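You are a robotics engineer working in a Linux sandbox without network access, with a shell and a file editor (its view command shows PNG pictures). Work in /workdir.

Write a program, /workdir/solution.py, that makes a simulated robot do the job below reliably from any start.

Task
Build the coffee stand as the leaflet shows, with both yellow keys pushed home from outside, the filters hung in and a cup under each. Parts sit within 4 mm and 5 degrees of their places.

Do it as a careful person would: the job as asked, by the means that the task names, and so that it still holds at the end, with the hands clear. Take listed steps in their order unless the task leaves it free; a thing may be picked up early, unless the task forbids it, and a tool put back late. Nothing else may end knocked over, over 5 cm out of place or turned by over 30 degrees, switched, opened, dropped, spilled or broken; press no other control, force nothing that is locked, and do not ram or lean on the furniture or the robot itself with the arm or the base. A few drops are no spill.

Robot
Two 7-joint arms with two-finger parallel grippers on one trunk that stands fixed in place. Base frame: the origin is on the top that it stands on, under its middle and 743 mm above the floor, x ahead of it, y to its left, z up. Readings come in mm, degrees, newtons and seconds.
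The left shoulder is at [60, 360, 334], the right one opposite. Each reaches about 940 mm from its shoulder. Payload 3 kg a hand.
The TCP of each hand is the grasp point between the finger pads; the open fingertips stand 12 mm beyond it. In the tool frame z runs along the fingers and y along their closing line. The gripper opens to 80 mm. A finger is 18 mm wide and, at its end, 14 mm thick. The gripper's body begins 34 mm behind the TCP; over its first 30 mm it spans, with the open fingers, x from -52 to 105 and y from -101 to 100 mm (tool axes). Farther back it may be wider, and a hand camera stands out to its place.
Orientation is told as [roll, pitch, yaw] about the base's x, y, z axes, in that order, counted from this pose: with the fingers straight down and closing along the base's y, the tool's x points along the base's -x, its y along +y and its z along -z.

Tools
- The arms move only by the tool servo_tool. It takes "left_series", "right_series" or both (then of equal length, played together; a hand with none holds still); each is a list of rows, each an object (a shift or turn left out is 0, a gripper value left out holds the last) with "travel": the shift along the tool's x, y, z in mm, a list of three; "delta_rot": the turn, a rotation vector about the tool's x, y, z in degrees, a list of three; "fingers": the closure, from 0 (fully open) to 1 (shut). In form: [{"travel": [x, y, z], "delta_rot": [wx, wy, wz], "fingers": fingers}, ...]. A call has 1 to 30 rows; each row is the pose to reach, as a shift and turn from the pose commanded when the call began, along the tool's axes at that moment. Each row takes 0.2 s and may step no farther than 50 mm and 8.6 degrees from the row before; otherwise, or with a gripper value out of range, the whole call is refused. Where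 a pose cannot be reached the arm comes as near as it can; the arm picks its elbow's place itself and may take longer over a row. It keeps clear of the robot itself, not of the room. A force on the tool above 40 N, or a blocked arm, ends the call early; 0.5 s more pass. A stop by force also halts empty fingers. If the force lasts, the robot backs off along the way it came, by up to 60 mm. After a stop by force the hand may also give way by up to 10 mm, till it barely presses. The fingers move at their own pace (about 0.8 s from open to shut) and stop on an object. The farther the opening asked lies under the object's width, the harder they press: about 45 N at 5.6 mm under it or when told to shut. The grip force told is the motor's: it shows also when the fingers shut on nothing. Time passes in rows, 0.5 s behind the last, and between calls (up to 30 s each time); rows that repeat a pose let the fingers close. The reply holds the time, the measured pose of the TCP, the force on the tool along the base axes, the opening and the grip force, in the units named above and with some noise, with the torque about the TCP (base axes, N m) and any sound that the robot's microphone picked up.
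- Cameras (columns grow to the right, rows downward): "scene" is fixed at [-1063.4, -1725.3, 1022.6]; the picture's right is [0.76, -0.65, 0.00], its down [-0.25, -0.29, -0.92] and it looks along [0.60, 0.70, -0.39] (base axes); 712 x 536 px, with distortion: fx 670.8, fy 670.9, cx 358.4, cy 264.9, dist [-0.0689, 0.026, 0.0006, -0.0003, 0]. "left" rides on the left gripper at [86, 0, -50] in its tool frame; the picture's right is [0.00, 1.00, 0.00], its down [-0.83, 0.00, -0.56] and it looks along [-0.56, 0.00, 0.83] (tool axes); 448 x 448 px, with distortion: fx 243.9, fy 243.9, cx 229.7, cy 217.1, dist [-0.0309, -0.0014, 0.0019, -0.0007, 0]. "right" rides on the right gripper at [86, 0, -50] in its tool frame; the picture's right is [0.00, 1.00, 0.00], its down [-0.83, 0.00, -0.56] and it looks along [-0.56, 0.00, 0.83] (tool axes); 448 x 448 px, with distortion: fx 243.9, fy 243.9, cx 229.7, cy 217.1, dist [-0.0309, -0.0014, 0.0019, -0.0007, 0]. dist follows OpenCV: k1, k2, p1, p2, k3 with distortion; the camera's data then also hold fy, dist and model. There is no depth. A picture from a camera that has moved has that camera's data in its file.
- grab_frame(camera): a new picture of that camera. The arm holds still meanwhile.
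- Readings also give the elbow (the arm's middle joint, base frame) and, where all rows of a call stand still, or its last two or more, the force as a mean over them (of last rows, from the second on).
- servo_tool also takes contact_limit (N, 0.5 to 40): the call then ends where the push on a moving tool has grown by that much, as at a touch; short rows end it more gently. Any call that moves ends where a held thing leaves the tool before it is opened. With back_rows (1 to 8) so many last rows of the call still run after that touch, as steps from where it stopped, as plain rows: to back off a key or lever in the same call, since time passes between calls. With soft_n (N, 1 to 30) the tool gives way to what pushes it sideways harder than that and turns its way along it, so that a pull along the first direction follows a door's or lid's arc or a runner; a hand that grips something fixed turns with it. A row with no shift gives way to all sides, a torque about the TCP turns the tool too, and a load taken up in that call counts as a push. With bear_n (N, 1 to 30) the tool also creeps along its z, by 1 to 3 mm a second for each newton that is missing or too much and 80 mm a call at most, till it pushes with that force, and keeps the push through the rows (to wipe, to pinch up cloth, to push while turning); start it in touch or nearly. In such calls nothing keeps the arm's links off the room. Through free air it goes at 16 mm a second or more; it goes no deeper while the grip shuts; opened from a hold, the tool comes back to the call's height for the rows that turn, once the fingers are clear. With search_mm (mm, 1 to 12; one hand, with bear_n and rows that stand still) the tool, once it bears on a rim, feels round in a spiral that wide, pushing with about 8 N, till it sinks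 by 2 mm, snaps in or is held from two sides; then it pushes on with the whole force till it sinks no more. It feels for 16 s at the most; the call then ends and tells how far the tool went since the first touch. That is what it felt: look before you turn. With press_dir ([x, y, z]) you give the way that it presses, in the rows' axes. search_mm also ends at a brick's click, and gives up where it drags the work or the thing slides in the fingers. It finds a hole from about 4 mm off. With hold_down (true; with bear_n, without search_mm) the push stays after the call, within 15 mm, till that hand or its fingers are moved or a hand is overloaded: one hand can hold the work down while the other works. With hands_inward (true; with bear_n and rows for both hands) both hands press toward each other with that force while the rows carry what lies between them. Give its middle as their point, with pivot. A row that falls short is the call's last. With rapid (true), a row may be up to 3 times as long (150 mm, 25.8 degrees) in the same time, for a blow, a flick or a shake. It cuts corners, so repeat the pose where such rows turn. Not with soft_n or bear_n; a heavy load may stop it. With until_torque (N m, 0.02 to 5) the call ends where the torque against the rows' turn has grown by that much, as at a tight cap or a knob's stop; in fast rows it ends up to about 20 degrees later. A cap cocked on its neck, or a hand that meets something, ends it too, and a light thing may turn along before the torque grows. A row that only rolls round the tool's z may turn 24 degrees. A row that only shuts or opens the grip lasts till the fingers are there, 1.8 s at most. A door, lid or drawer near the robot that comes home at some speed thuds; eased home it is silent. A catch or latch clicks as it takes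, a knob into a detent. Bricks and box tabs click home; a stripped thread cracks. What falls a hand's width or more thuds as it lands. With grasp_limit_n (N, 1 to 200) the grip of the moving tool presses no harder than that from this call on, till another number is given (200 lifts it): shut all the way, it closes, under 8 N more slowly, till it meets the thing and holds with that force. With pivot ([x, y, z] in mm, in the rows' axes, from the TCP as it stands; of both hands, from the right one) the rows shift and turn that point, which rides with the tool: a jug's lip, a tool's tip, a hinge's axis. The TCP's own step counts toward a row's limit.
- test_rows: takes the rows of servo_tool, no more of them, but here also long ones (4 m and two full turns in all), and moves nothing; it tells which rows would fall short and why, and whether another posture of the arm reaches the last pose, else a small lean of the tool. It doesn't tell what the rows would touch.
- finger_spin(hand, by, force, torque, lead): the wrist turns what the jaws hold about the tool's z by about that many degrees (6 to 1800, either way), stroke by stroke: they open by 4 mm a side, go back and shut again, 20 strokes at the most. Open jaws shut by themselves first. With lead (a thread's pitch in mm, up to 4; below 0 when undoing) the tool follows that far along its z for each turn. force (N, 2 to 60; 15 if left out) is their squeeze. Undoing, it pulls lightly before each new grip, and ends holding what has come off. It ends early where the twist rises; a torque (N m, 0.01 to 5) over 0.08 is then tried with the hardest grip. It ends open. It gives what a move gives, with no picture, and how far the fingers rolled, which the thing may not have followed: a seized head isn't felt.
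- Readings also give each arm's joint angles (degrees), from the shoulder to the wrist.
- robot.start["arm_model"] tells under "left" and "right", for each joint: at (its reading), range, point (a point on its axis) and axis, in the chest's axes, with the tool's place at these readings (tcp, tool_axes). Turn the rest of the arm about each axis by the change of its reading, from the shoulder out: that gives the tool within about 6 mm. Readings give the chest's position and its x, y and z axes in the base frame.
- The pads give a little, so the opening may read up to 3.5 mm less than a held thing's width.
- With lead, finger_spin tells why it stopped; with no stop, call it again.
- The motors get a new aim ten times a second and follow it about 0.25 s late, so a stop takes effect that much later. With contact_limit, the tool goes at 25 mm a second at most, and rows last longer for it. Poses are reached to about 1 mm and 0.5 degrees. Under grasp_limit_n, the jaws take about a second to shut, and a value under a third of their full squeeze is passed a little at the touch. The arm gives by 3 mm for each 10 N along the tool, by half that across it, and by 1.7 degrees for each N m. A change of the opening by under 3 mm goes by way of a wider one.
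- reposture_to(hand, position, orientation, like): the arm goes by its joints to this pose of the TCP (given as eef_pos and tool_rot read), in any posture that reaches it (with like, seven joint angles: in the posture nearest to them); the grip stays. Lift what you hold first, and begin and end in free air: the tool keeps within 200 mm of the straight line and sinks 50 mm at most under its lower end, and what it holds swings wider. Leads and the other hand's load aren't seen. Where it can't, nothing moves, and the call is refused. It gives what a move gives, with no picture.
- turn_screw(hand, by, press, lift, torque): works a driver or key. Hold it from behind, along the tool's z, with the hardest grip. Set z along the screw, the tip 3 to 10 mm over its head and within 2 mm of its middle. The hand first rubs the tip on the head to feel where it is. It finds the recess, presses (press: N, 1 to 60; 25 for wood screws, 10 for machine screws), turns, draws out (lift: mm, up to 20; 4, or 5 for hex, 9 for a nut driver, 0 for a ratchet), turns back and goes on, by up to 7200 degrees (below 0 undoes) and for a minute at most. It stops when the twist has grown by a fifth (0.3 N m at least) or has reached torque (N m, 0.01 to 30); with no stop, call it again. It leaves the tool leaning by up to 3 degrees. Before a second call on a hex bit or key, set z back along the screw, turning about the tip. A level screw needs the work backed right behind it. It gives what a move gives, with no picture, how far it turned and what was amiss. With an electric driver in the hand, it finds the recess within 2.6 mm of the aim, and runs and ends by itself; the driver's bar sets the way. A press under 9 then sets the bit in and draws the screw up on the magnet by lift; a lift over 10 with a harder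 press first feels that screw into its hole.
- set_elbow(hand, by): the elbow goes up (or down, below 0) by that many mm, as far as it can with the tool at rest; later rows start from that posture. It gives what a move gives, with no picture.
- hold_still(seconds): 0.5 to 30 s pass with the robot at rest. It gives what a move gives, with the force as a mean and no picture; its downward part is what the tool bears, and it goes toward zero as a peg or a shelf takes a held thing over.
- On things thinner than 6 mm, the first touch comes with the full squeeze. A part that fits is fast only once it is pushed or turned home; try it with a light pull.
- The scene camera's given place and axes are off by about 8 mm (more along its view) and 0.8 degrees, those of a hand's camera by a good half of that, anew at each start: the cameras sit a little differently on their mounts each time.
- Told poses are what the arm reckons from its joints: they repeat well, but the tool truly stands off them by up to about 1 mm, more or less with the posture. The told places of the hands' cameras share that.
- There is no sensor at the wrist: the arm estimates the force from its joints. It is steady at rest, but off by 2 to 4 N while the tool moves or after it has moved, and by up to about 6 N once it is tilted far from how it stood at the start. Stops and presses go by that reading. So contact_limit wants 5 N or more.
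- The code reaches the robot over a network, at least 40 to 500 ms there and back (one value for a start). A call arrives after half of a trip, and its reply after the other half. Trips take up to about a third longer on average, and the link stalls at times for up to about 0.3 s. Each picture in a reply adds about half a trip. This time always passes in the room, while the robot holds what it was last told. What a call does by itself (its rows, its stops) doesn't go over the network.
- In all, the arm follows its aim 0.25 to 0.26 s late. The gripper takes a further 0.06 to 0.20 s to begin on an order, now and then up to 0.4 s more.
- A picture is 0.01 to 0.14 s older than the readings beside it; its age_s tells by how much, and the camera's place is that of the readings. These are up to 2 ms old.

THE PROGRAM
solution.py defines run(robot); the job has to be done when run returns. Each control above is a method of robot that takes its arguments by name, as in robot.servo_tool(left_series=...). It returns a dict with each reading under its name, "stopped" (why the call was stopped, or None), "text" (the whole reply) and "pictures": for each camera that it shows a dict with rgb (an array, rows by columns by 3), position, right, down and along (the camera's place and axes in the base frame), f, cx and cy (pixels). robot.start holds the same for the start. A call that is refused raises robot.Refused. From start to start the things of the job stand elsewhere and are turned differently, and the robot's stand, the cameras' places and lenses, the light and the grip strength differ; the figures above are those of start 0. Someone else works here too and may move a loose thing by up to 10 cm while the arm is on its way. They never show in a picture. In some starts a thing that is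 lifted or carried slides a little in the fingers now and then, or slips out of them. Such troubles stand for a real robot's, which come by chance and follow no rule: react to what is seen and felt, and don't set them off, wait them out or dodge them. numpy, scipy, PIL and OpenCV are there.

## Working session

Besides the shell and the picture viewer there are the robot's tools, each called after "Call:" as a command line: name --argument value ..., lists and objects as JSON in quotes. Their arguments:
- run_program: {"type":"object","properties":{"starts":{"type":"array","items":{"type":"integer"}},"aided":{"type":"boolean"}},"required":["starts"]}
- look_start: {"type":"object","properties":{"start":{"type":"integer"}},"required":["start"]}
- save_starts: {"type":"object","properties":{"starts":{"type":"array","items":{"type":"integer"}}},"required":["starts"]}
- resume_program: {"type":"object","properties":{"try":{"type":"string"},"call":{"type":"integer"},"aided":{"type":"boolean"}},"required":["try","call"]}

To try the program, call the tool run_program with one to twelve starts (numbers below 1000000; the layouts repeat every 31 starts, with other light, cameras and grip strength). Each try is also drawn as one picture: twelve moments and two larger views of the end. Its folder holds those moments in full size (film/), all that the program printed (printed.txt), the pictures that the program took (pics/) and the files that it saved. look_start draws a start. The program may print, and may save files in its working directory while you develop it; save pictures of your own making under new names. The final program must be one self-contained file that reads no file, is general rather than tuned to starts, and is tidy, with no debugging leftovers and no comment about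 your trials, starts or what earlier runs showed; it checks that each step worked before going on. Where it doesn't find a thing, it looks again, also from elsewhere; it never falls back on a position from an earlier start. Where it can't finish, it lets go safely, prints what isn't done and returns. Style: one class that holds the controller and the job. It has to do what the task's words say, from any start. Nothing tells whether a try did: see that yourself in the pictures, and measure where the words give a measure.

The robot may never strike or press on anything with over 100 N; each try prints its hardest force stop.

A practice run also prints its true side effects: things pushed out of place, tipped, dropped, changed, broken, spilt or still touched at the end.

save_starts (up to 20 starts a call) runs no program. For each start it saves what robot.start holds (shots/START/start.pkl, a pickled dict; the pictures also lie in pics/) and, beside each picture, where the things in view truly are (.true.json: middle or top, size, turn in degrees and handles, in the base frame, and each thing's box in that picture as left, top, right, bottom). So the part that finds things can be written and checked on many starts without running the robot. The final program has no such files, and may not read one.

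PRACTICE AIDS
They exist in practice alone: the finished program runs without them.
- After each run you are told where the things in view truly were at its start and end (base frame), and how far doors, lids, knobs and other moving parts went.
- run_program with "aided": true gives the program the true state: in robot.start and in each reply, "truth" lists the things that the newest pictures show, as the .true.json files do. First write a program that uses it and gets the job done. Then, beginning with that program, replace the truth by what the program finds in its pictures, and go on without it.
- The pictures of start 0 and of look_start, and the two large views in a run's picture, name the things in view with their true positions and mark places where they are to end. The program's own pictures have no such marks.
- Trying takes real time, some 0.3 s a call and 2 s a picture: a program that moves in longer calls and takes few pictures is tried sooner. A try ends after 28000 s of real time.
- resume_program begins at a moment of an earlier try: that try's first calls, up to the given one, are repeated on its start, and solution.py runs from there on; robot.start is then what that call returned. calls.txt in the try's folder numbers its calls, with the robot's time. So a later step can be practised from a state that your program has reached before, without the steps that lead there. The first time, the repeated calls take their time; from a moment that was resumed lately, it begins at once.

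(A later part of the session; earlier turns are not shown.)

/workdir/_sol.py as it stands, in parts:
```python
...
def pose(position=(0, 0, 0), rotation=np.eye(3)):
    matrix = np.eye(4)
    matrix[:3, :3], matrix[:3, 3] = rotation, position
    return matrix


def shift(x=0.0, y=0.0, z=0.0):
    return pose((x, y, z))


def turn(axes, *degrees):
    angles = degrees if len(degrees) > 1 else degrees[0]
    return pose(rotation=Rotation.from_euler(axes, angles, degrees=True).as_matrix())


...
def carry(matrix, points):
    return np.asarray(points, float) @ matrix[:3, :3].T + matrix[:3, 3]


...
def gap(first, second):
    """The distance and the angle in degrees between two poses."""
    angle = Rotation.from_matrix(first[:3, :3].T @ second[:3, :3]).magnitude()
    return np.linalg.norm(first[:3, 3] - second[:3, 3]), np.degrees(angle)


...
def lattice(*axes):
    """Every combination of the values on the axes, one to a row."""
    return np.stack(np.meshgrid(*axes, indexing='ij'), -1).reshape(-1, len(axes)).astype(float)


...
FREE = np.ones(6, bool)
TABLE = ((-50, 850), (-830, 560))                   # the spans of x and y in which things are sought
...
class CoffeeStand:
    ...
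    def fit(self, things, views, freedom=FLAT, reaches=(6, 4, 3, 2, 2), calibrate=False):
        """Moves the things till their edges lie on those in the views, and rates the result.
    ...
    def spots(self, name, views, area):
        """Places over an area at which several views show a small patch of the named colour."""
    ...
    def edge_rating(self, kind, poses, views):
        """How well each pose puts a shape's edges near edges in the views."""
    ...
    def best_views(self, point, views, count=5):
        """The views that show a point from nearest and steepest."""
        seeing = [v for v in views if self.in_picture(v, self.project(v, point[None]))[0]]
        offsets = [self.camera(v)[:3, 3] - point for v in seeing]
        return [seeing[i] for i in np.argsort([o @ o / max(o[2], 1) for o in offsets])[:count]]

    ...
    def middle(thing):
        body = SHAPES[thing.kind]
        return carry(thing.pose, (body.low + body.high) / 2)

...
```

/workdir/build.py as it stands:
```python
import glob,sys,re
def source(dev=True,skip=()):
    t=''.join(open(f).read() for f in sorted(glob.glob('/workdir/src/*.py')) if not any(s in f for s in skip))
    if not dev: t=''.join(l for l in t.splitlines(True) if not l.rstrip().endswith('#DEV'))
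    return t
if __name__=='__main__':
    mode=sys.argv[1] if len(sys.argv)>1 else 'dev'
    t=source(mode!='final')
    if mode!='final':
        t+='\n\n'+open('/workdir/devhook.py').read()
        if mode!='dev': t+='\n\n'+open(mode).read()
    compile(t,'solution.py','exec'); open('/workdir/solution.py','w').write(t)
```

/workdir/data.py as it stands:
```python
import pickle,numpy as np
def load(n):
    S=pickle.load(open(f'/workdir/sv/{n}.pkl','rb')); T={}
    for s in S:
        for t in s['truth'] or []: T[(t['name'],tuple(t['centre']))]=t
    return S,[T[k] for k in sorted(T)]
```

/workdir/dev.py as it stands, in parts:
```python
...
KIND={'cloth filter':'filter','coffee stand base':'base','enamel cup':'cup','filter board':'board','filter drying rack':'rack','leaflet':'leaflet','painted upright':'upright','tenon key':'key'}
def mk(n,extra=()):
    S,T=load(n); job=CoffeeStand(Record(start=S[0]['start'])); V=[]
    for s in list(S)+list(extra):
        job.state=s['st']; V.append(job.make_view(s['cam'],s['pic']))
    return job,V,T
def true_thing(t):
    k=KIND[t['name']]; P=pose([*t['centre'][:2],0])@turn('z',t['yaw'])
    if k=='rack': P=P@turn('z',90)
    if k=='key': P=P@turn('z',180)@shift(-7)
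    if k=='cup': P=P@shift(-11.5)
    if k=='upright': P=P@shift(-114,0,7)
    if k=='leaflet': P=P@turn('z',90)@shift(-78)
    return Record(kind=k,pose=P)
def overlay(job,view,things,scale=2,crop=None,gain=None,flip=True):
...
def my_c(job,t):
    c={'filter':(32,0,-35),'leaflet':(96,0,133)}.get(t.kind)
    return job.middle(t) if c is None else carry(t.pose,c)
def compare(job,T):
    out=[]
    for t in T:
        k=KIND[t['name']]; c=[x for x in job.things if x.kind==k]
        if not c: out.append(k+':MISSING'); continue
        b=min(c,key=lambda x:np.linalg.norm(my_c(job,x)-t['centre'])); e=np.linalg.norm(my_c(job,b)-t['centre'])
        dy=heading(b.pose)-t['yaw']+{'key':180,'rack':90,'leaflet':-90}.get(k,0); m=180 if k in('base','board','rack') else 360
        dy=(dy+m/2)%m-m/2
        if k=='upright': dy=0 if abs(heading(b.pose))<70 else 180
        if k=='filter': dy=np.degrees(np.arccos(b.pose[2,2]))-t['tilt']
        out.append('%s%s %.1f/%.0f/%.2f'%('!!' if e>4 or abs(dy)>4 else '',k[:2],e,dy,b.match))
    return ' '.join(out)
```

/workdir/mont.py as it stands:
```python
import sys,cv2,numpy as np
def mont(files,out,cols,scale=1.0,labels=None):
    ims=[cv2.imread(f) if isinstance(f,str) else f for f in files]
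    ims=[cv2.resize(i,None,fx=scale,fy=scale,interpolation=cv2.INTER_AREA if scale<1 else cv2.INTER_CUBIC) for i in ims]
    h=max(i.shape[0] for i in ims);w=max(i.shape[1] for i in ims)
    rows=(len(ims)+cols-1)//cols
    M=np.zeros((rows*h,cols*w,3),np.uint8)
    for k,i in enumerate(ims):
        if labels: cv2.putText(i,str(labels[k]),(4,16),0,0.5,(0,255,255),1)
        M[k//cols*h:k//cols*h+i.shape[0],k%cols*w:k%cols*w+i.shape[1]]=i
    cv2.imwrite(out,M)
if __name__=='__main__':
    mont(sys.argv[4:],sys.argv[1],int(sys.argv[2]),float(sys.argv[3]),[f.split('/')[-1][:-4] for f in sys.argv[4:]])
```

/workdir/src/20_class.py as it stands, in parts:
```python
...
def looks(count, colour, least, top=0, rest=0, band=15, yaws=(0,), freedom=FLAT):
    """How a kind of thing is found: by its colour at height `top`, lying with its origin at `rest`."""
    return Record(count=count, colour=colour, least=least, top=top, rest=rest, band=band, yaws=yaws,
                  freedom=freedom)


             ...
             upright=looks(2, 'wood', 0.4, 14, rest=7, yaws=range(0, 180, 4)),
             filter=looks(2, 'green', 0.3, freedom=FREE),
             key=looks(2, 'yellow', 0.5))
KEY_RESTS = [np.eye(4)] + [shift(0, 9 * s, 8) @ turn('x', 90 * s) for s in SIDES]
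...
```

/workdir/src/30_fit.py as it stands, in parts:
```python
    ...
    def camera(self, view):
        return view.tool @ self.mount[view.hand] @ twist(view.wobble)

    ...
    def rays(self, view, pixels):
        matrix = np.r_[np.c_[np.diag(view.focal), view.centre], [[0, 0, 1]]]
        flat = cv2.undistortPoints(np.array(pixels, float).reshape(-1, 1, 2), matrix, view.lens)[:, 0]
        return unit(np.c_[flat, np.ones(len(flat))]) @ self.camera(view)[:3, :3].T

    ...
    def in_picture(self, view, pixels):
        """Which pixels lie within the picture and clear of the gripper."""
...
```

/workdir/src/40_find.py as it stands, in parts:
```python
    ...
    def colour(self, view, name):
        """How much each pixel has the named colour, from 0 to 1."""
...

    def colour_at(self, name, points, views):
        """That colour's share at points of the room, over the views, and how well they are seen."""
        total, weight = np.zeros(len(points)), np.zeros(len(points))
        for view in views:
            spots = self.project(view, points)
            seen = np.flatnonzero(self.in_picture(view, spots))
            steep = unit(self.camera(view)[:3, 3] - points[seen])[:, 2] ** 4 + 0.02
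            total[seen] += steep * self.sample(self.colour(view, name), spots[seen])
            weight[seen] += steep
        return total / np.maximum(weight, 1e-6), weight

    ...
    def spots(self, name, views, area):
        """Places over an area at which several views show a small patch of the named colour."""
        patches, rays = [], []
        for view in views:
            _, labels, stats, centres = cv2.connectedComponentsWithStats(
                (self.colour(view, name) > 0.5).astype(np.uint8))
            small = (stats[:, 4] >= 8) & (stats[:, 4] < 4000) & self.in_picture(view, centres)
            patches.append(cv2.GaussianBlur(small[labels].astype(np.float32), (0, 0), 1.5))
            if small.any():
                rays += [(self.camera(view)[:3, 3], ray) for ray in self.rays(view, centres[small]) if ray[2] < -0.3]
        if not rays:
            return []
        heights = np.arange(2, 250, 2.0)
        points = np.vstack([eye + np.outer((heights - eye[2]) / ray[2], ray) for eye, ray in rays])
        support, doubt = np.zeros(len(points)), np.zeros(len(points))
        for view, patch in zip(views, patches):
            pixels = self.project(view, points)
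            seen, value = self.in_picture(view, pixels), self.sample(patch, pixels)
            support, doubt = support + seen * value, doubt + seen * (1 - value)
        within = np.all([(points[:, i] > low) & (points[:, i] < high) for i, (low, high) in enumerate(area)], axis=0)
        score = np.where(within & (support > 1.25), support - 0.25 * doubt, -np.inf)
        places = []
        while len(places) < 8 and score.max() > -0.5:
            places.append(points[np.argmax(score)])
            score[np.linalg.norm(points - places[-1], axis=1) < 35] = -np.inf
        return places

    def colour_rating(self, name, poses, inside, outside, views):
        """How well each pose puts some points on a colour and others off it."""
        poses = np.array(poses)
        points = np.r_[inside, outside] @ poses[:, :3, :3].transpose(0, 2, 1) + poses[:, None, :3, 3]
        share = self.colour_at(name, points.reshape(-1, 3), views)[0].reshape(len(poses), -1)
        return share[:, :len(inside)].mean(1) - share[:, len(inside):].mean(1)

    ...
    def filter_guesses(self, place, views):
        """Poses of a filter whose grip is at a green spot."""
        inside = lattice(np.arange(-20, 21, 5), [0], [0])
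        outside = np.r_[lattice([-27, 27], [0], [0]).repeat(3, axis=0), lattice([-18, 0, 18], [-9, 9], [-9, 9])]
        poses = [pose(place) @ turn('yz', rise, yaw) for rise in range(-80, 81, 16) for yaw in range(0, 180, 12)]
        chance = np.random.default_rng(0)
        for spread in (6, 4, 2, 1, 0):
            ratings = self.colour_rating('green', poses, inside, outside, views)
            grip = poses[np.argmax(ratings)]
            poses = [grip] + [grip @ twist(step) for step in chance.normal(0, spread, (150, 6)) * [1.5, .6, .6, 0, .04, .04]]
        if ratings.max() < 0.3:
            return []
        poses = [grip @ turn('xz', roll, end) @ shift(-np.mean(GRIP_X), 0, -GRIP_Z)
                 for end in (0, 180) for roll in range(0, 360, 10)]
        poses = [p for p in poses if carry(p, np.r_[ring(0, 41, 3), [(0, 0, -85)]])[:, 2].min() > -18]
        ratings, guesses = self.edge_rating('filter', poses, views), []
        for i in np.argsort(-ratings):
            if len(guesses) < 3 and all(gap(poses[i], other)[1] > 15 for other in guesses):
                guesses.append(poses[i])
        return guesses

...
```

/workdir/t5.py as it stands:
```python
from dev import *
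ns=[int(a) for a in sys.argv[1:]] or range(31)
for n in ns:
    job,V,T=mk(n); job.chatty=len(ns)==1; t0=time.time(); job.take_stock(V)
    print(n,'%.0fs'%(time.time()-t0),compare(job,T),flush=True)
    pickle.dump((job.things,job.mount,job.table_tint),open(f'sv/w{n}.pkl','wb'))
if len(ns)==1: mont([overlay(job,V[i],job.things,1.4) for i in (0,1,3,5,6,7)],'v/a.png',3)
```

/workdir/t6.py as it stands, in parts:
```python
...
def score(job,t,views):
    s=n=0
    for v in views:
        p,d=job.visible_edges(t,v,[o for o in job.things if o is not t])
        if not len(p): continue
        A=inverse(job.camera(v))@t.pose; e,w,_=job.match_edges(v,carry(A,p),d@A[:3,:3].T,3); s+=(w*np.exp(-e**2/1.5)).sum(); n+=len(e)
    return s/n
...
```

```bash
cd /workdir && cat > t7.py <<'E'
from dev import *
ims=[]; out={}
for n in range(31):
    job,V,T=mk(n); th,job.mount,job.table_tint=pickle.load(open(f'sv/w{n}.pkl','rb')); job.things=[t for t in th if t.kind!='filter']
    sp=job.spots('green',V,TABLE); out[n]=[]
    for t in T[:2]:
        ti=np.radians(t['tilt']); P=[]
        for pitch in np.linspace(-1,1,25)*min(t['tilt'],85):
            for s in(1,-1):
                roll=s*np.degrees(np.arccos(np.clip(np.cos(ti)/np.cos(np.radians(pitch)),-1,1)))
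                P.append(pose(t['centre'])@turn('ZYX',t['yaw'],pitch,roll)@shift(-32,0,35))
        near=job.best_views(np.array(t['centre']),V); r=job.edge_rating('filter',P,near); c=[]
        for i in np.argsort(-r)[:3]:
            f=Record(kind='filter',pose=P[i]); job.fit([f],near,FREE,(5,4,3,2,2)); c.append(f)
        f=max(c,key=lambda f:f.match); g=carry(f.pose,(83,0,8.7)); out[n].append(f)
        d=[np.linalg.norm(s-g) for s in sp]; i=int(np.argmin(d))
        print(n,'m%.2f'%f.match,'e%.1f'%np.linalg.norm(my_c(job,f)-t['centre']),g.round(),'views',len(job.best_views(g,V,10)),'spot',i,(sp[i]-g).round(),'rating %.0f'%r.max())
pickle.dump(out,open('sv/filters.pkl','wb'))
E
python3 t7.py
```

```text
0 m0.75 e3.0 [ 171. -310.  126.] views 4 spot 1 [-1. -0. -2.] rating 464
0 m0.82 e1.6 [ 467. -536.   13.] views 6 spot 0 [-4. -3. -3.] rating 573
1 m0.00 e0.0 [  68. -702.   79.] views 1 spot 0 [267. -21. -65.] rating 0
1 m0.77 e1.6 [ 338. -726.   12.] views 5 spot 0 [-3.  2.  2.] rating 426
2 m0.86 e1.6 [  75. -592.   11.] views 3 spot 2 [ -8. -11.  -9.] rating 369
2 m0.87 e1.4 [ 535. -551.    8.] views 6 spot 0 [ 1. -8. -4.] rating 567
3 m0.82 e1.7 [  92. -662.   12.] views 3 spot 3 [ 8. -0.  6.] rating 370
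3 m0.78 e0.9 [ 338. -638.   12.] views 4 spot 0 [-1. -4. -6.] rating 484
4 m0.67 e2.7 [ 446. -465.   19.] views 6 spot 0 [-2. -0. -1.] rating 480
4 m0.75 e2.3 [ 520. -645.   13.] views 5 spot 1 [-1.  1.  1.] rating 506
5 m0.67 e0.5 [ 271. -356.   13.] views 6 spot 0 [ 9.  8. -1.] rating 363
5 m0.77 e2.0 [ 549. -603.    9.] views 6 spot 1 [-2.  3.  3.] rating 393
6 m0.86 e2.0 [ 158. -444.   14.] views 5 spot 0 [-0.  2. -2.] rating 643
6 m0.83 e1.3 [ 583. -581.   10.] views 5 spot 1 [-8. -0. 14.] rating 501
7 m0.76 e0.6 [ 217. -687.   11.] views 4 spot 2 [12. -3.  9.] rating 397
7 m0.85 e3.8 [ 442. -409.   21.] views 7 spot 0 [-1.  2. -3.] rating 701
8 m0.74 e1.3 [  55. -506.   12.] views 1 spot 3 [ 6. -3.  4.] rating 246
8 m0.75 e1.6 [ 511. -233.   12.] views 8 spot 0 [ 9. -9. -4.] rating 438
9 m0.76 e1.1 [ 118. -636.   10.] views 3 spot 2 [-1.  3.  2.] rating 224
9 m0.80 e1.7 [ 416. -588.   13.] views 6 spot 0 [-0.  4.  3.] rating 611
10 m0.69 e1.8 [ 302. -314.   32.] views 7 spot 0 [-3. -2. -0.] rating 396
10 m0.75 e1.7 [ 353. -481.  105.] views 6 spot 1 [ 2. -3. -1.] rating 382
11 m0.78 e2.9 [ 374. -603.   21.] views 5 spot 4 [10. 10. -9.] rating 444
11 m0.82 e1.5 [ 536. -684.   13.] views 5 spot 0 [-4. 13. 13.] rating 634
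12 m0.76 e1.1 [ 113. -554.   11.] views 3 spot 2 [-6.  3. -5.] rating 448
12 m0.68 e2.9 [ 337. -388.   21.] views 6 spot 0 [  9.  -0. -13.] rating 471
13 m0.82 e1.7 [ 222. -408.  110.] views 6 spot 0 [ 0.  2. -4.] rating 345
13 m0.81 e2.3 [ 526. -587.   14.] views 6 spot 1 [-2. -1. -2.] rating 444
14 m0.69 e3.8 [ 454. -409.   28.] views 7 spot 0 [-7. -7. -6.] rating 514
14 m0.59 e1.1 [ 803. -353.   11.] views 3 spot 1 [-7. -2.  7.] rating 244
15 m0.78 e1.0 [ 254. -502.  108.] views 4 spot 2 [ -4. -15. -10.] rating 455
15 m0.72 e1.3 [ 356. -664.   14.] views 5 spot 0 [-4. -1. -2.] rating 427
16 m0.67 e1.7 [ 155. -436.   79.] views 4 spot 1 [ 0. -8.  7.] rating 269
16 m0.73 e4.8 [ 271. -290.   33.] views 6 spot 0 [-4. -2. -7.] rating 549
17 m0.75 e1.5 [ 156. -580.   12.] views 4 spot 2 [ 1. -0. -2.] rating 464
17 m0.84 e0.5 [ 347. -455.  108.] views 5 spot 0 [-2. 12.  4.] rating 372
18 m0.84 e1.4 [ 280. -357.  109.] views 5 spot 1 [ 0. -5. -9.] rating 428
18 m0.62 e0.8 [ 503. -275.   19.] views 8 spot 0 [ 2.  3. -7.] rating 465
19 m0.79 e1.6 [ 453. -583.   13.] views 6 spot 1 [ 2. -2. -5.] rating 490
19 m0.71 e3.6 [ 350. -393.   19.] views 7 spot 0 [ 3.  3. -5.] rating 506
20 m0.62 e1.2 [ 428. -570.   14.] views 6 spot 1 [-18.   8.  10.] rating 276
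20 m0.78 e3.1 [ 379. -309.   16.] views 8 spot 0 [ 5.  0. -2.] rating 641
21 m0.74 e4.7 [  20. -637.   21.] views 1 spot 0 [377. -39. -11.] rating 138
21 m0.82 e1.1 [ 402. -670.   11.] views 5 spot 0 [-5. -6. -1.] rating 419
22 m0.71 e1.0 [ 134. -610.  104.] views 3 spot 1 [ 3. -3.  2.] rating 340
22 m0.84 e3.1 [ 462. -391.   14.] views 7 spot 0 [-5.  2. -0.] rating 617
23 m0.75 e0.4 [ 229. -505.  108.] views 4 spot 3 [ -3. -16. -10.] rating 432
23 m0.80 e0.5 [ 333. -498.  108.] views 5 spot 1 [-1. 13.  4.] rating 460
24 m0.75 e0.7 [ 215. -569.   12.] views 4 spot 1 [-6.  6.  2.] rating 461
24 m0.82 e1.1 [ 595. -460.   11.] views 4 spot 0 [ 0. -2. -3.] rating 499
25 m0.88 e1.2 [ 177. -418.   12.] views 5 spot 1 [-2.  9. -2.] rating 629
25 m0.84 e1.8 [ 585. -475.   14.] views 6 spot 0 [-3.  2. -2.] rating 456
26 m0.69 e1.1 [ 151. -562.  107.] views 4 spot 0 [2. 5. 3.] rating 358
26 m0.81 e1.0 [ 244. -606.  107.] views 4 spot 1 [ 4. 10. -1.] rating 390
27 m0.76 e1.2 [ 160. -543.   13.] views 5 spot 1 [ 3. -1.  1.] rating 492
27 m0.79 e3.3 [ 359. -325.   30.] views 8 spot 0 [ 4.  1. -2.] rating 643
28 m0.73 e1.1 [ 205. -289.  117.] views 5 spot 1 [-0. -2.  3.] rating 525
28 m0.79 e1.8 [ 530. -545.   13.] views 6 spot 0 [-1. -0. -3.] rating 460
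29 m0.67 e3.5 [ 103. -554.  110.] views 2 spot 2 [-0. -3. -2.] rating 242
29 m0.78 e0.6 [ 328. -597.  108.] views 3 spot 0 [ 0. -6. -8.] rating 389
30 m0.71 e1.0 [ 130. -640.  109.] views 3 spot 1 [-3.  4. -7.] rating 237
30 m0.75 e0.8 [ 230. -663.  107.] views 4 spot 0 [-3. -8. -9.] rating 406
```

```bash
cd /workdir && python3 - <<'E'
s=open('src/40_find.py').read()
s=s.replace('''    def colour_at(self, name, points, views):
        """That colour's share at points of the room, over the views, and how well they are seen."""''','''    def colour_at(self, name, points, views, steepness=4):
        """That colour's share at points of the room, over the views, and how well they are seen."""''')
s=s.replace("[:, 2] ** 4 + 0.02","[:, 2] ** steepness + 0.02")
s=s.replace("points.reshape(-1, 3), views)[0].reshape(len(poses), -1)","points.reshape(-1, 3), views, 0)[0].reshape(len(poses), -1)")
s=s.replace('''            patches.append(cv2.GaussianBlur(small[labels].astype(np.float32), (0, 0), 1.5))
            if small.any():
                rays += [(self.camera(view)[:3, 3], ray) for ray in self.rays(view, centres[small]) if ray[2] < -0.3]
''','''            patch = small[labels].astype(np.float32)
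            patches.append(0.6 * cv2.GaussianBlur(patch, (0, 0), 1.5) + 0.8 * cv2.GaussianBlur(patch, (0, 0), 5))
            if small.any():
                rays += [(self.camera(view)[:3, 3], ray) for ray in self.rays(view, centres[small]) if ray[2] < -0.3]
''')
s=s.replace('''        places = []
        while len(places) < 8 and score.max() > -0.5:
            places.append(points[np.argmax(score)])
            score[np.linalg.norm(points - places[-1], axis=1) < 35] = -np.inf
        return places
''','''        eyes, ways = np.array(rays).transpose(1, 0, 2)
        across = np.eye(3) - ways[:, :, None] * ways[:, None]
        places = []
        while len(places) < 10 and score.max() > -0.5:
            place = points[np.argmax(score)]
            score[np.linalg.norm(points - place, axis=1) < 35] = -np.inf
            for reach in (12, 6, 4, 4):
                misses = (across @ (eyes - place)[..., None])[..., 0]
                weight = 1 / (1 + (np.linalg.norm(misses, axis=1) / reach) ** 4)
                place = place + np.linalg.solve(np.tensordot(weight, across, 1) + 0.01 * np.eye(3), weight @ misses)
            places.append(place)
        return places
''')
open('src/40_find.py','w').write(s)
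E
cat > t8.py <<'E'
from dev import *
F=pickle.load(open('sv/filters.pkl','rb'))
for n in range(31):
    job,V,T=mk(n); th,job.mount,job.table_tint=pickle.load(open(f'sv/w{n}.pkl','rb')); job.things=[t for t in th if t.kind!='filter']
    sp=job.spots('green',V,TABLE); o=''
    for f in F[n]:
        g=carry(f.pose,(83,0,8.7)); d=[np.linalg.norm(s-g) for s in sp]; i=int(np.argmin(d))
        G=job.filter_guesses(sp[i],job.best_views(sp[i],V))
        o+=' | spot %d %.0f '%(i,d[i])+' '.join('%.0f/%.0f'%gap(x,f.pose) for x in G)+(' grip %.0f %.0f'%(np.linalg.norm(carry(G[0],(83,0,8.7))-g),np.degrees(np.arccos(min(1,abs(G[0][:3,0]@f.pose[:3,0]))))) if G else '')
    print(n,o)
E
python3 t8.py
```

```text
0  | spot 4 4 18/20 20/19 16/34 grip 9 17 | spot 2 4 31/101 31/82 33/140 grip 2 27
1  | spot 0 277 179/131 189/140 184/121 grip 277 59 | spot 2 3 24/32 34/133 23/54 grip 3 15
2  | spot 2 4 22/30 22/17 33/125 grip 5 17 | spot 0 5 17/31 16/15 17/16 grip 7 12
3  | spot 4 5 13/11 10/28 15/17 grip 5 10 | spot 1 2 14/11 11/18 8/37 grip 3 10
4  | spot 0 4 10/175 8/155 22/29 grip 4 16 | spot 1 2 29/178 21/42 27/158 grip 3 19
5  | spot 3 5 162/174 162/171 161/169 grip 7 16 | spot 1 3 14/20 14/10 15/25 grip 4 10
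6  | spot 2 3 23/14 19/28 26/165 grip 3 13 | spot 1 8 13/12 10/19 24/165 grip 8 11
7  | spot 2 4 32/34 29/28 40/122 grip 2 19 | spot 9 4 34/145 28/59 28/78 grip 3 23
8  | spot 3 43 24/175 20/147 16/41 grip 43 40 | spot 2 1 27/36 34/128 23/31 grip 1 16
9  | spot 2 3 38/112 22/51 36/93 grip 3 15 | spot 0 3 15/14 12/29 18/177 grip 3 12
10  | spot 8 5 7/166 8/174 6/146 grip 4 9 | spot 1 4 22/16 22/23 23/32 grip 4 12
11  | spot 6 180 203/144 202/151 217/148 grip 182 54 | spot 0 4 17/13 14/21 23/157 grip 5 13
12  | spot 3 2 26/24 23/36 24/17 grip 2 17 | spot 1 5 24/26 17/168 19/172 grip 5 19
13  | spot 0 3 10/16 10/13 9/148 grip 7 11 | spot 6 3 17/41 21/169 15/60 grip 2 15
14  | spot 1 5 158/153 159/154 159/175 grip 5 27 | spot 2 4 20/25 18/52 23/14 grip 6 14
15  | spot 3 3 4/4 7/20 3/20 grip 4 4 | spot 8 4 19/42 23/179 16/61 grip 3 16
16  | spot 7 4 13/27 13/46 16/75 grip 8 11 | spot 0 6 16/9 14/21 19/23 grip 6 9
17  | spot 2 2 32/148 25/61 26/99 grip 3 20 | spot 1 3 4/171 5/169 3/151 grip 3 12
18  | spot 3 4 3/179 5/161 2/159 grip 4 8 | spot 0 3 9/173 6/167 12/153 grip 2 12
19  | spot 5 3 23/179 18/42 16/61 grip 3 17 | spot 2 7 22/15 12/77 15/176 grip 3 14
20  | spot 5 17 53/99 52/136 54/118 grip 21 29 | spot 3 5 23/179 22/43 19/62 grip 3 18
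21  | spot 0 381 278/175 279/159 285/116 grip 378 74 | spot 1 4 28/19 30/25 30/95 grip 8 19
22  | spot 2 2 23/164 16/20 23/39 grip 4 14 | spot 5 3 26/47 25/66 30/143 grip 3 21
23  | spot 5 4 13/15 11/32 17/23 grip 4 11 | spot 0 3 4/169 5/171 13/12 grip 2 8
24  | spot 1 4 27/50 14/174 25/87 grip 9 20 | spot 2 3 28/25 26/18 40/163 grip 2 18
25  | spot 1 3 22/45 19/64 11/142 grip 4 18 | spot 0 3 19/31 28/158 18/49 grip 3 15
26  | spot 9 3 10/179 9/161 13/159 grip 2 18 | spot 1 3 6/179 6/161 13/13 grip 4 9
27  | spot 1 4 18/13 15/20 14/37 grip 4 12 | spot 3 5 7/8 9/13 5/28 grip 5 2
28  | spot 6 5 26/40 158/170 29/68 grip 6 18 | spot 3 3 10/172 17/45 12/168 grip 4 15
29  | spot 5 3 7/168 20/35 5/172 grip 3 15 | spot 2 3 3/170 3/170 5/150 grip 3 12
30  | spot 7 8 23/55 26/37 22/74 grip 8 18 | spot 2 3 8/180 6/160 11/160 grip 3 13
```

```bash
cd /workdir && python3 - <<'E'
s=open('src/40_find.py').read()
s=s.replace('''        inside = lattice(np.arange(-20, 21, 5), [0], [0])
        outside = np.r_[lattice([-27, 27], [0], [0]).repeat(3, axis=0), lattice([-18, 0, 18], [-9, 9], [-9, 9])]
''','''        inside, outside = lattice(np.arange(-21, 22, 7), [-4.5, 4.5], [-4.5, 4.5]), lattice([-33, 33], [0], [0])
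''')
s=s.replace('''            _, labels, stats, centres = cv2.connectedComponentsWithStats(
                (self.colour(view, name) > 0.5).astype(np.uint8))
            small = (stats[:, 4] >= 8) & (stats[:, 4] < 4000) & self.in_picture(view, centres)
''','''            mask = (self.colour(view, name) > 0.5).astype(np.uint8)
            _, labels, stats, centres = cv2.connectedComponentsWithStats(mask)
            small = (stats[:, 4] >= 12) & (stats[:, 4] < 5000) & self.in_picture(view, np.nan_to_num(centres))
            for i in np.flatnonzero(small):
                left, top, width, height, size = stats[i]
                small[i] = mask[max(top - 12, 0):top + height + 12, max(left - 12, 0):left + width + 12].sum() < 2 * size
''')
open('src/40_find.py','w').write(s)
E
python3 t8.py
```

```text
0  | spot 1 4 8/2 9/20 7/20 grip 7 2 | spot 3 4 5/8 7/12 3/28 grip 4 2
1  | spot 0 277 185/141 187/136 189/144 grip 278 50 | spot 2 3 4/6 6/17 17/156 grip 2 4
2  | spot 2 4 8/12 11/9 17/169 grip 6 3 | spot 0 5 10/10 7/18 19/166 grip 5 9
3  | spot 4 5 4/9 5/12 6/28 grip 5 3 | spot 1 2 3/5 4/15 3/25 grip 2 2
4  | spot 0 4 7/5 12/166 8/16 grip 3 3 | spot 1 2 4/4 5/17 13/167 grip 2 3
5  | spot 3 5 162/174 162/173 162/173 grip 5 7 | spot 1 3 7/5 5/23 15/167 grip 3 4
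6  | spot 2 3 8/11 11/11 5/31 grip 2 5 | spot 1 8 9/12 12/9 16/169 grip 8 3
7  | spot 2 4 3/2 16/160 0/20 grip 4 2 | spot 8 4 3/4 2/16 5/24 grip 3 1
8  | spot 3 43 42/160 39/142 31/77 grip 39 53 | spot 2 1 4/6 14/155 6/15 grip 1 3
9  | spot 2 3 8/6 5/23 18/148 grip 3 6 | spot 0 3 8/5 5/22 11/19 grip 3 4
10  | spot 8 5 10/16 11/10 11/35 grip 4 8 | spot 1 4 4/11 5/10 4/31 grip 4 2
11  | spot 9 25 101/154 100/143 103/172 grip 26 75 | spot 0 4 6/3 5/19 7/21 grip 5 3
12  | spot 3 2 4/3 14/170 4/20 grip 1 3 | spot 1 5 5/5 8/19 3/22 grip 2 4
13  | spot 0 3 7/11 7/12 8/31 grip 3 6 | spot 7 3 6/3 13/168 4/19 grip 2 3
14  | spot 1 5 16/13 19/23 14/25 grip 4 13 | spot 2 4 37/51 40/36 35/68 grip 4 28
15  | spot 7 3 2/3 5/20 18/160 grip 4 3 | spot 9 4 3/1 6/21 2/29 grip 2 1
16  | spot 7 4 13/12 27/121 14/41 grip 6 12 | spot 0 6 5/11 6/13 7/30 grip 7 6
17  | spot 2 2 6/4 5/19 13/169 grip 3 3 | spot 1 3 13/180 6/12 7/11 grip 3 5
18  | spot 3 4 5/170 5/170 6/150 grip 4 11 | spot 0 3 12/179 11/161 14/159 grip 5 7
19  | spot 5 3 4/9 4/11 15/169 grip 3 2 | spot 2 7 4/4 3/22 15/172 grip 5 4
20  | spot 8 17 55/70 63/140 63/75 grip 16 43 | spot 6 5 13/11 16/23 11/23 grip 4 11
21  | spot 0 381 278/94 276/102 265/157 grip 382 88 | spot 1 4 29/158 26/138 21/50 grip 5 16
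22  | spot 2 2 8/5 10/20 6/21 grip 2 5 | spot 6 3 2/3 4/17 17/153 grip 2 1
23  | spot 5 4 7/170 7/170 12/6 grip 4 6 | spot 0 3 5/3 6/21 5/20 grip 2 3
24  | spot 1 4 2/13 5/9 8/28 grip 3 4 | spot 2 3 9/5 20/157 6/17 grip 2 4
25  | spot 1 3 7/9 9/13 15/168 grip 3 4 | spot 0 3 9/11 12/13 6/29 grip 2 6
26  | spot 0 3 10/179 9/161 11/8 grip 4 8 | spot 1 3 13/170 5/10 13/170 grip 3 2
27  | spot 1 4 4/8 4/12 17/158 grip 3 1 | spot 0 5 5/6 4/18 7/23 grip 5 5
28  | spot 5 5 22/40 159/172 24/59 grip 5 15 | spot 3 3 5/11 7/11 16/160 grip 1 5
29  | spot 7 3 31/18 34/32 26/173 grip 6 18 | spot 2 3 6/3 8/20 7/20 grip 4 3
30  | spot 7 8 8/178 5/162 2/122 grip 9 6 | spot 2 3 5/170 2/170 2/150 grip 3 10
```

```bash
cd /workdir && cat > t9.py <<'E'
from dev import *
F=pickle.load(open('sv/filters.pkl','rb')); ims=[]
for n in (11,15,16,20):
    job,V,T=mk(n); th,job.mount,job.table_tint=pickle.load(open(f'sv/w{n}.pkl','rb')); job.things=[t for t in th if t.kind!='filter']
    print(n,[tuple(map(int,s)) for s in job.spots('green',V,TABLE)],[carry(f.pose,(83,0,8.7)).round() for f in F[n]])
    print(n,[tuple(map(int,s)) for s in job.spots('yellow',V,TABLE)],[t['centre'] for t in T[-2:]])
    for i in (0,5):
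        v=V[i]; im=v.rgb[...,::-1].copy(); im[job.colour(v,'green')>.5]=(255,0,255); im[job.colour(v,'yellow')>.5]=(255,255,0); ims.append(np.ascontiguousarray(im[::-1,::-1]))
mont(ims,'v/a.png',4)
E
python3 t9.py
```

```text
11 [(535, -681, 15), (618, -743, 158), (638, -774, 142), (658, -806, 126), (453, -524, 257), (599, -712, 174), (535, -681, 15), (579, -681, 190), (601, 69, 153), (361, -625, 20)] [array([ 374., -603.,   21.]), array([ 536., -684.,   13.])]
11 [(510, -153, 6), (514, -259, 4), (510, -153, 6), (296, -410, 12), (513, -259, 7), (483, -185, 61), (515, -259, 3), (192, 184, 12), (452, -182, 132), (477, -204, 87)] [[508.0, -159.0, 11.0], [509.0, -267.0, 11.0]]
15 [(352, -664, 11), (253, -499, 105), (253, -499, 105), (681, 0, 109), (677, 3, 112), (678, 0, 132), (665, 9, 121), (253, -499, 105), (734, -29, 69), (352, -664, 11)] [array([ 254., -502.,  108.]), array([ 356., -664.,   14.])]
15 [(382, -30, 9), (470, -561, 4), (320, -439, 12), (470, -561, 4), (382, -30, 9), (229, 202, 12), (470, -561, 4), (320, -439, 12), (382, -30, 9), (376, -67, 50)] [[377.0, -31.0, 11.0], [468.0, -566.0, 11.0]]
16 [(274, -286, 31), (152, -439, 78), (152, -439, 78), (600, -431, 172), (627, -447, 150), (573, -415, 194), (523, -386, 234), (152, -439, 78), (609, 86, 142), (654, -464, 128)] [array([ 155., -436.,   79.]), array([ 271., -290.,   33.])]
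16 [(451, -230, 8), (482, -337, 6), (482, -337, 6), (451, -230, 8), (350, 274, 13), (316, -300, 18), (573, -24, 113), (451, -230, 8), (437, -292, 133), (482, -337, 6)] [[447.0, -230.0, 11.0], [482.0, -344.0, 11.0]]
20 [(383, -309, 13), (383, -309, 13), (628, 62, 137), (606, 73, 155), (662, 46, 110), (605, 69, 185), (383, -309, 13), (487, 131, 253), (413, -564, 20), (-48, 189, 114)] [array([ 428., -570.,   14.]), array([ 379., -309.,   16.])]
20 [(516, -54, 6), (164, -431, 7), (515, -54, 7), (311, -396, 12), (515, -54, 7), (515, -54, 7), (210, 168, 11), (499, -83, 43), (753, -673, 113), (164, -431, 7)] [[161.0, -430.0, 11.0], [514.0, -48.0, 11.0]]
```

View /workdir/v/a.png

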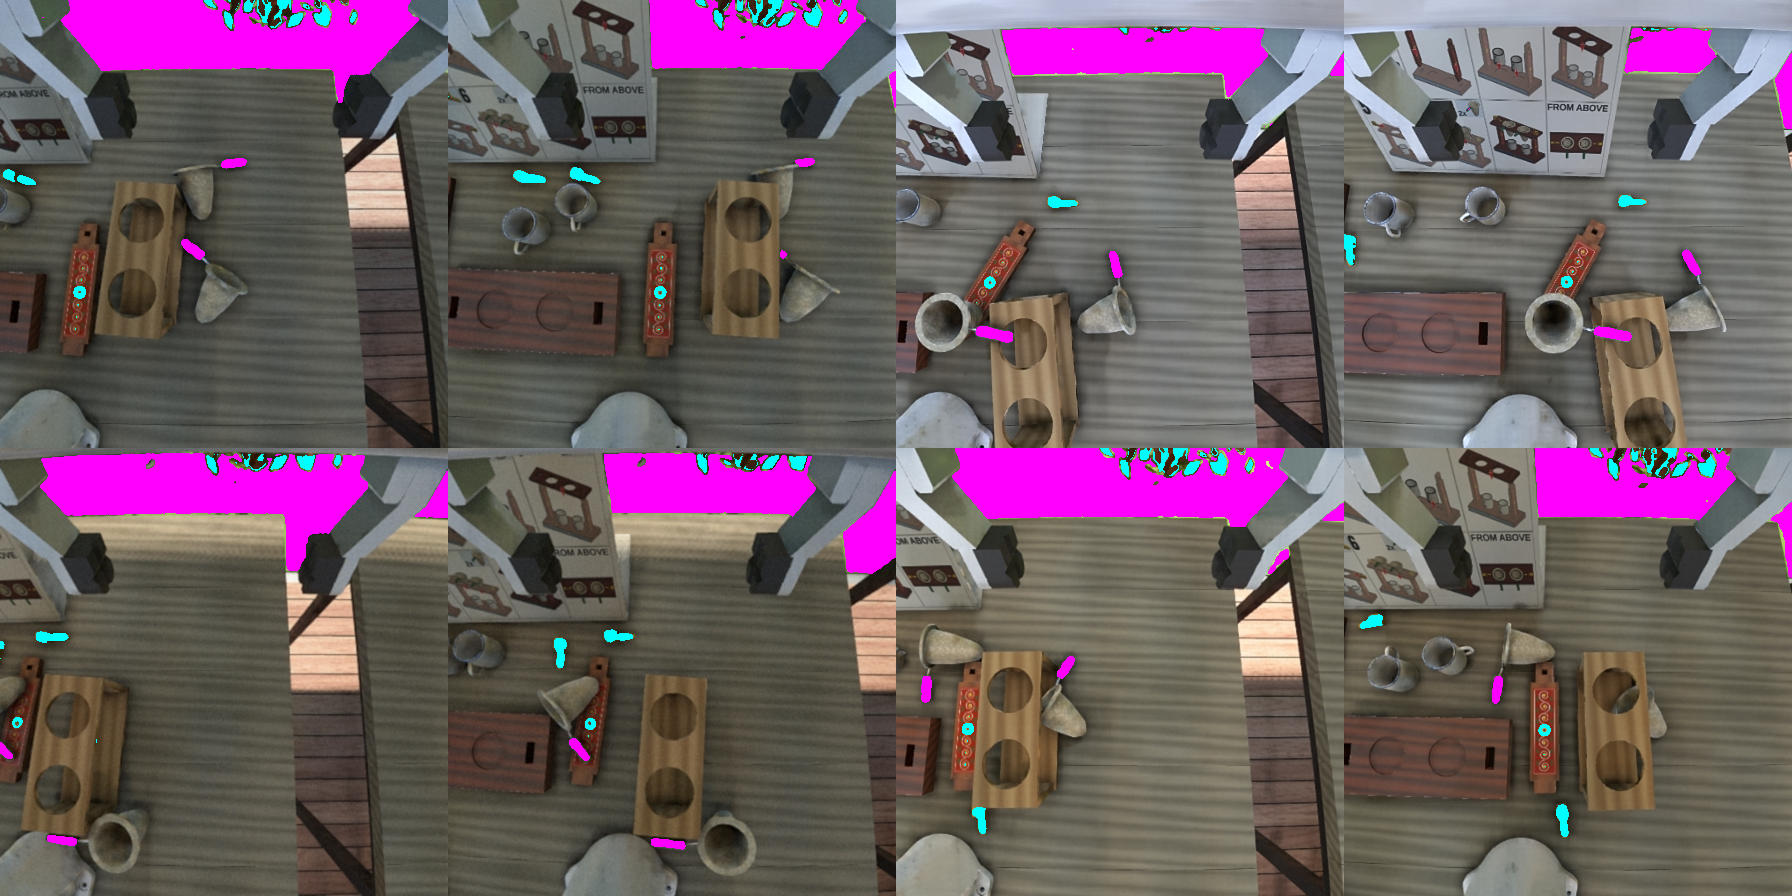

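```bash
cd /workdir && python3 - <<'E'
s=open('src/40_find.py').read()
s=s.replace('''            place = points[np.argmax(score)]
            score[np.linalg.norm(points - place, axis=1) < 35] = -np.inf
''','''            ray, step = np.unravel_index(np.argmax(score), score.shape)
            place = points[ray * len(heights) + step]
''')
s=s.replace('''            places.append(place)
        return places
''','''            score[ray], score[np.linalg.norm(misses, axis=1) < 14] = -np.inf, -np.inf
            if all(np.linalg.norm(place - other) > 15 for other in places):
                places.append(place)
        return places
''')
s=s.replace("score = np.where(within & (support > 1.25), support - 0.25 * doubt, -np.inf)","score = np.where(within & (support > 1.25), support - 0.25 * doubt, -np.inf).reshape(len(rays), -1)")
s=s.replace("while len(places) < 10 and score.max() > -0.5:","while len(places) < 7 and score.max() > -1:")
open('src/40_find.py','w').write(s)
s=open('src/20_class.py').read()
s=s.replace("filter=looks(2, 'green', 0.3,","filter=looks(2, 'green', 0.55,").replace("key=looks(2, 'yellow', 0.5)","key=looks(2, 'yellow', 0.6)")
open('src/20_class.py','w').write(s)
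s=open('dev.py').read()
s=s.replace("'leaflet':(96,0,133)}","'leaflet':(96,0,133),'cup':(11.5,0,29)}").replace("out.append('%s%s %.1f/%.0f/%.2f'%('!!' if e>4 or abs(dy)>4 else '',k[:2],e,dy,b.match))","bad=e>5 or abs(dy)>5\n        if bad or full: out.append('%s%s %.1f/%.0f/%.2f'%('!!' if bad else '',k[:2],e,dy,b.match))").replace("def compare(job,T):","def compare(job,T,full=False):")
open('dev.py','w').write(s)
E
export OMP_NUM_THREADS=1 OPENBLAS_NUM_THREADS=1; (python3 t5.py $(seq 0 15) > v/o1.txt & sleep 2; python3 t5.py $(seq 16 30) > v/o2.txt; wait); cat v/o1.txt v/o2.txt; python3 t5.py 0 | grep -A3 leaflet | head -20
```

```text
0 5s leaflet:MISSING
1 5s !!fi 244.5/1/0.77
2 6s !!le 601.5/-65/0.22
3 5s 
4 7s !!cu 5.2/-3/0.43
5 5s !!fi 298.3/-1/0.63 !!cu 14.0/94/0.38
6 5s 
7 6s 
8 6s !!fi 437.4/12/0.66 !!cu 10.2/37/0.42
9 5s 
10 7s 
11 8s !!fi 173.3/-0/0.78 !!ke 108.7/-9/0.82
12 6s 
13 5s 
14 6s !!fi 5.4/1/0.63 !!fi 346.5/1/0.63 leaflet:MISSING !!ke 255.6/-113/0.78
15 6s leaflet:MISSING
16 7s !!fi 273.1/50/0.56 leaflet:MISSING !!ke 3.8/11/0.62
17 5s !!fi 80.0/173/0.63 leaflet:MISSING
18 7s !!fi 80.7/167/0.56 !!fi 235.4/124/0.56 !!le 26.6/0/0.56
19 5s leaflet:MISSING
20 6s !!fi 230.9/10/0.80
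21 5s filter:MISSING filter:MISSING
22 6s 
23 5s filter:MISSING filter:MISSING leaflet:MISSING
24 5s 
25 5s !!cu 2.9/-7/0.51 leaflet:MISSING
26 6s !!fi 132.8/174/0.62 !!fi 78.6/174/0.62 !!ra 5.8/-0/0.44 leaflet:MISSING
27 7s !!cu 1.7/8/0.57 !!up 21.7/180/0.53
28 5s !!fi 351.3/2/0.75
29 6s 
30 7s filter:MISSING filter:MISSING
    leaflet [(array([  13., -335.,  131.]), 162, 0.0, 0), (array([  13., -335.,  131.]), -18, 0.0, 0)]
    leaflet [(array([   1., -374.,  131.]), 159, 0.0, 0), (array([   1., -374.,  131.]), -21, 0.0, 0)]
    leaflet [(array([ -11., -407.,  131.]), 159, 0.0, 0), (array([ -11., -407.,  131.]), -21, 0.0, 0)]
    leaflet [(array([ -20., -440.,  131.]), 162, 0.0, 0), (array([ -20., -440.,  131.]), -18, 0.0, 0)]
    leaflet [(array([  22., -302.,  131.]), 162, 0.0, 0), (array([  22., -302.,  131.]), -18, 0.0, 0)]
    leaflet [(array([ -44., -401.,  131.]), 135, 0.0, 0), (array([ -44., -401.,  131.]), -45, 0.0, 0)]
    leaflet [(array([ -17., -317.,  131.]), 177, 0.04, 15), (array([ -20., -320.,  131.]), -3, 0.0, 0)]
    leaflet [(array([ -32., -368.,  131.]), 132, 0.0, 0), (array([ -32., -368.,  131.]), -48, 0.0, 0)]
    cup [(array([ 351., -215.,   29.]), 23, 0.47, 496), (array([ 351., -215.,   29.]), 24, 0.45, 494)]
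    cup [(array([349., -50.,  29.]), 168, 0.56, 496), (array([350., -48.,  29.]), 160, 0.49, 496)]
    cup []
--
0 6s leaflet:MISSING
```

```bash
cd /workdir && cat > t9.py <<'E'
from dev import *
ims=[]
for n in (4,5,8,25):
    job,V,T=mk(n); job.things,job.mount,job.table_tint=pickle.load(open(f'sv/w{n}.pkl','rb'))
    cs=[t for t in job.things if t.kind=='cup']; tr=[true_thing(t) for t in T if KIND[t['name']]=='cup']
    c,t=max(((c,min(tr,key=lambda t:gap(t.pose,c.pose)[0])) for c in cs),key=lambda p:sum(gap(p[0].pose,p[1].pose)))
    job.things.remove(c); print(gap(c.pose,t.pose))
    for v in job.best_views(job.middle(c),V): ims.append(overlay(job,v,[c],5,(job.middle(c),36)))
    p=t.pose.copy(); job.fit([t],job.best_views(job.middle(c),V),reaches=(3,2,2)); print(gap(p,t.pose),t.match,c.match)
mont(ims,'v/a.png',5)
E
python3 t9.py
```

```text
Traceback (most recent call last):
  File "/workdir/t9.py", line 7, in <module>
    job.things.remove(c); print(gap(c.pose,t.pose))
    ~~~~~~~~~~~~~~~~~^^^
ValueError: The truth value of an array with more than one element is ambiguous. Use a.any() or a.all()
```

View /workdir/v/a.png

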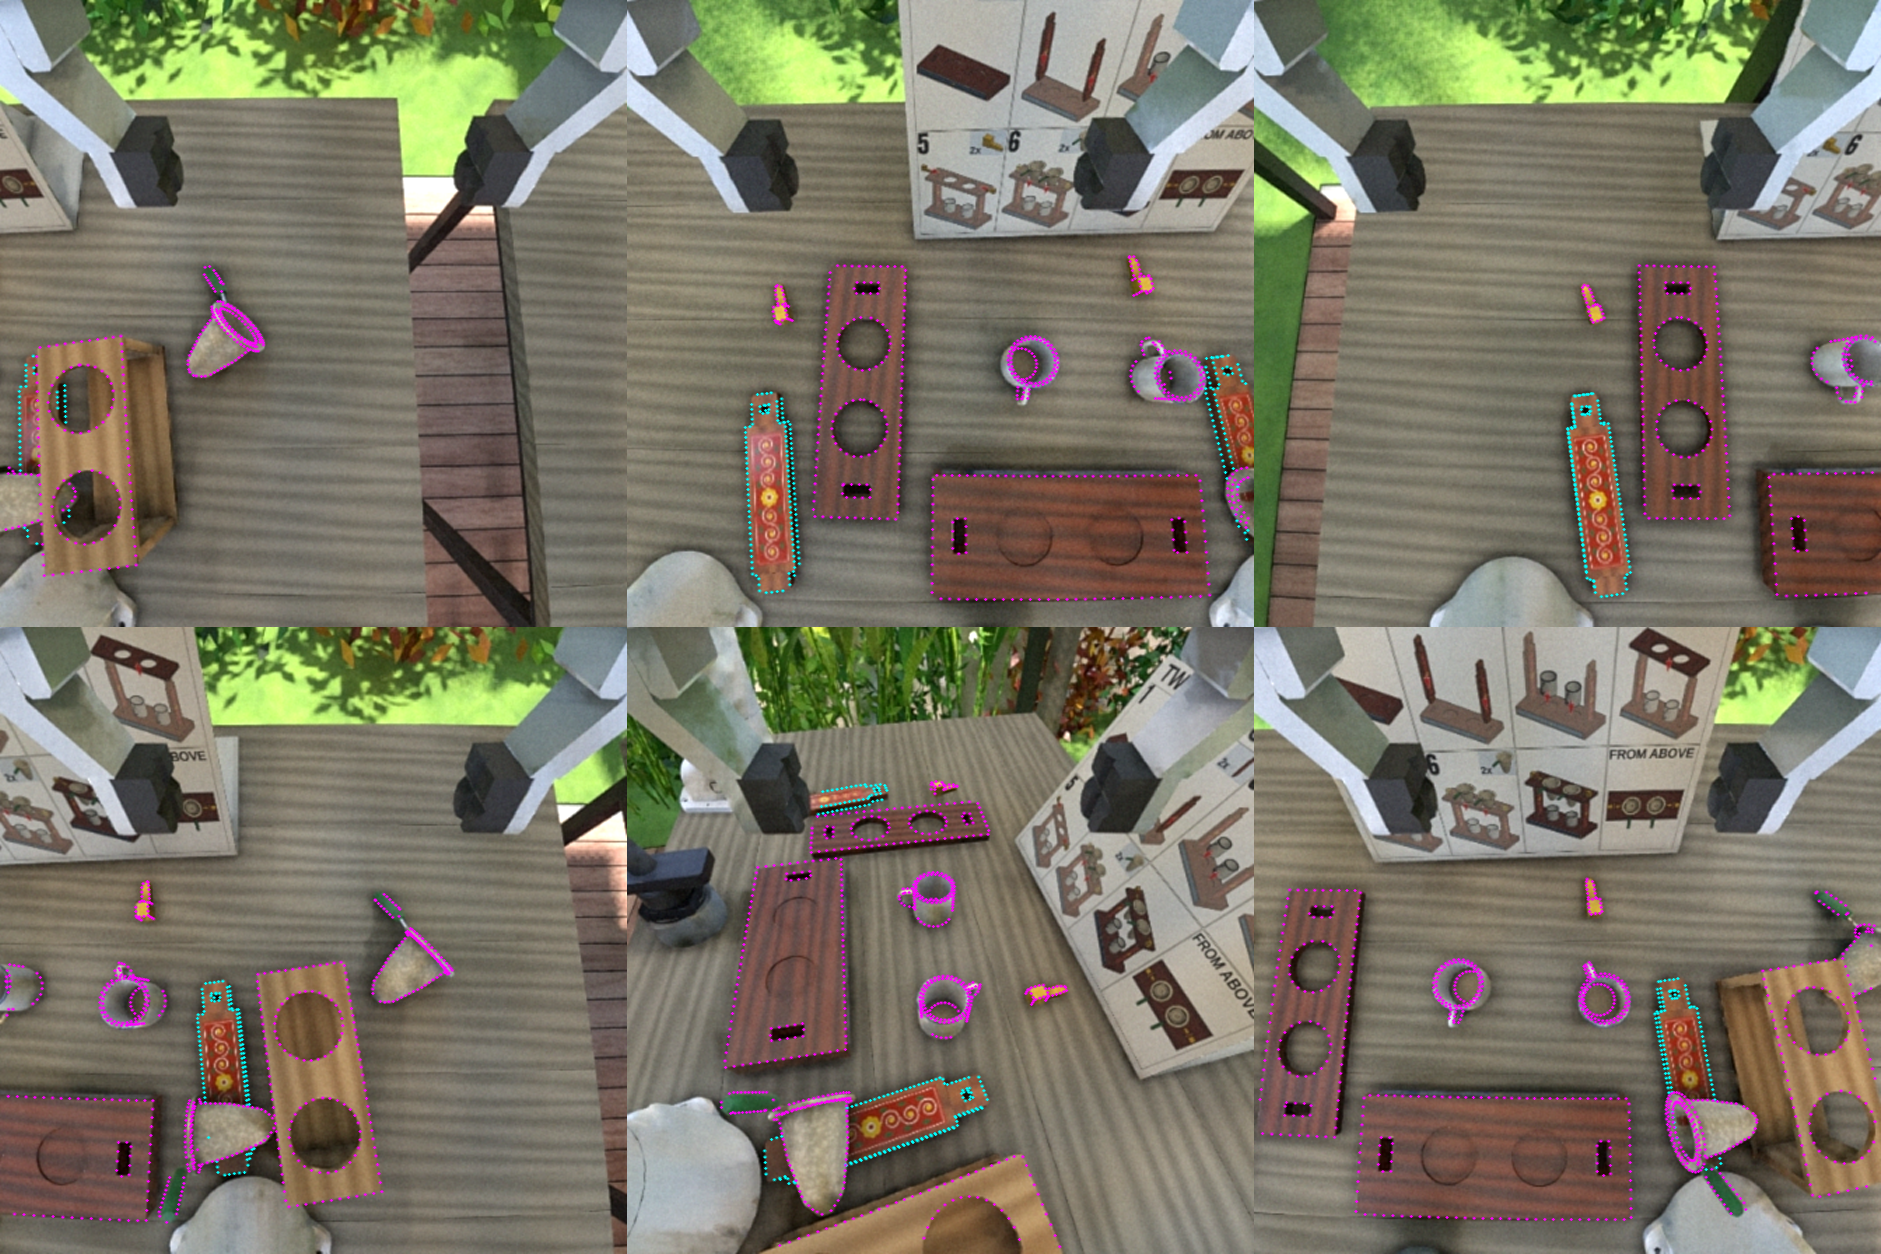

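```bash
cd /workdir && sed -i 's/job.things.remove(c);/job.things=[x for x in job.things if x is not c];/' t9.py && python3 t9.py
```

```text
(np.float64(5.364896593520308), np.float64(3.4375517668218536))
(np.float64(0.2582606043227943), np.float64(0.6201135680887558)) 0.6275802612304687 0.43153275639177807
(np.float64(3.425835683334452), np.float64(93.85692615884727))
(np.float64(0.3406430538472507), np.float64(0.37554636375071815)) 0.6798190891630878 0.38059172352975124
(np.float64(4.927817018091127), np.float64(37.02645971828245))
(np.float64(0.8704197311782236), np.float64(0.3301133634565515)) 0.7053929661947583 0.4189442747854182
(np.float64(2.21539699194269), np.float64(6.720061604201758))
(np.float64(0.7295540185957218), np.float64(0.3748239694672238)) 0.7142288994243127 0.510821364142678
```

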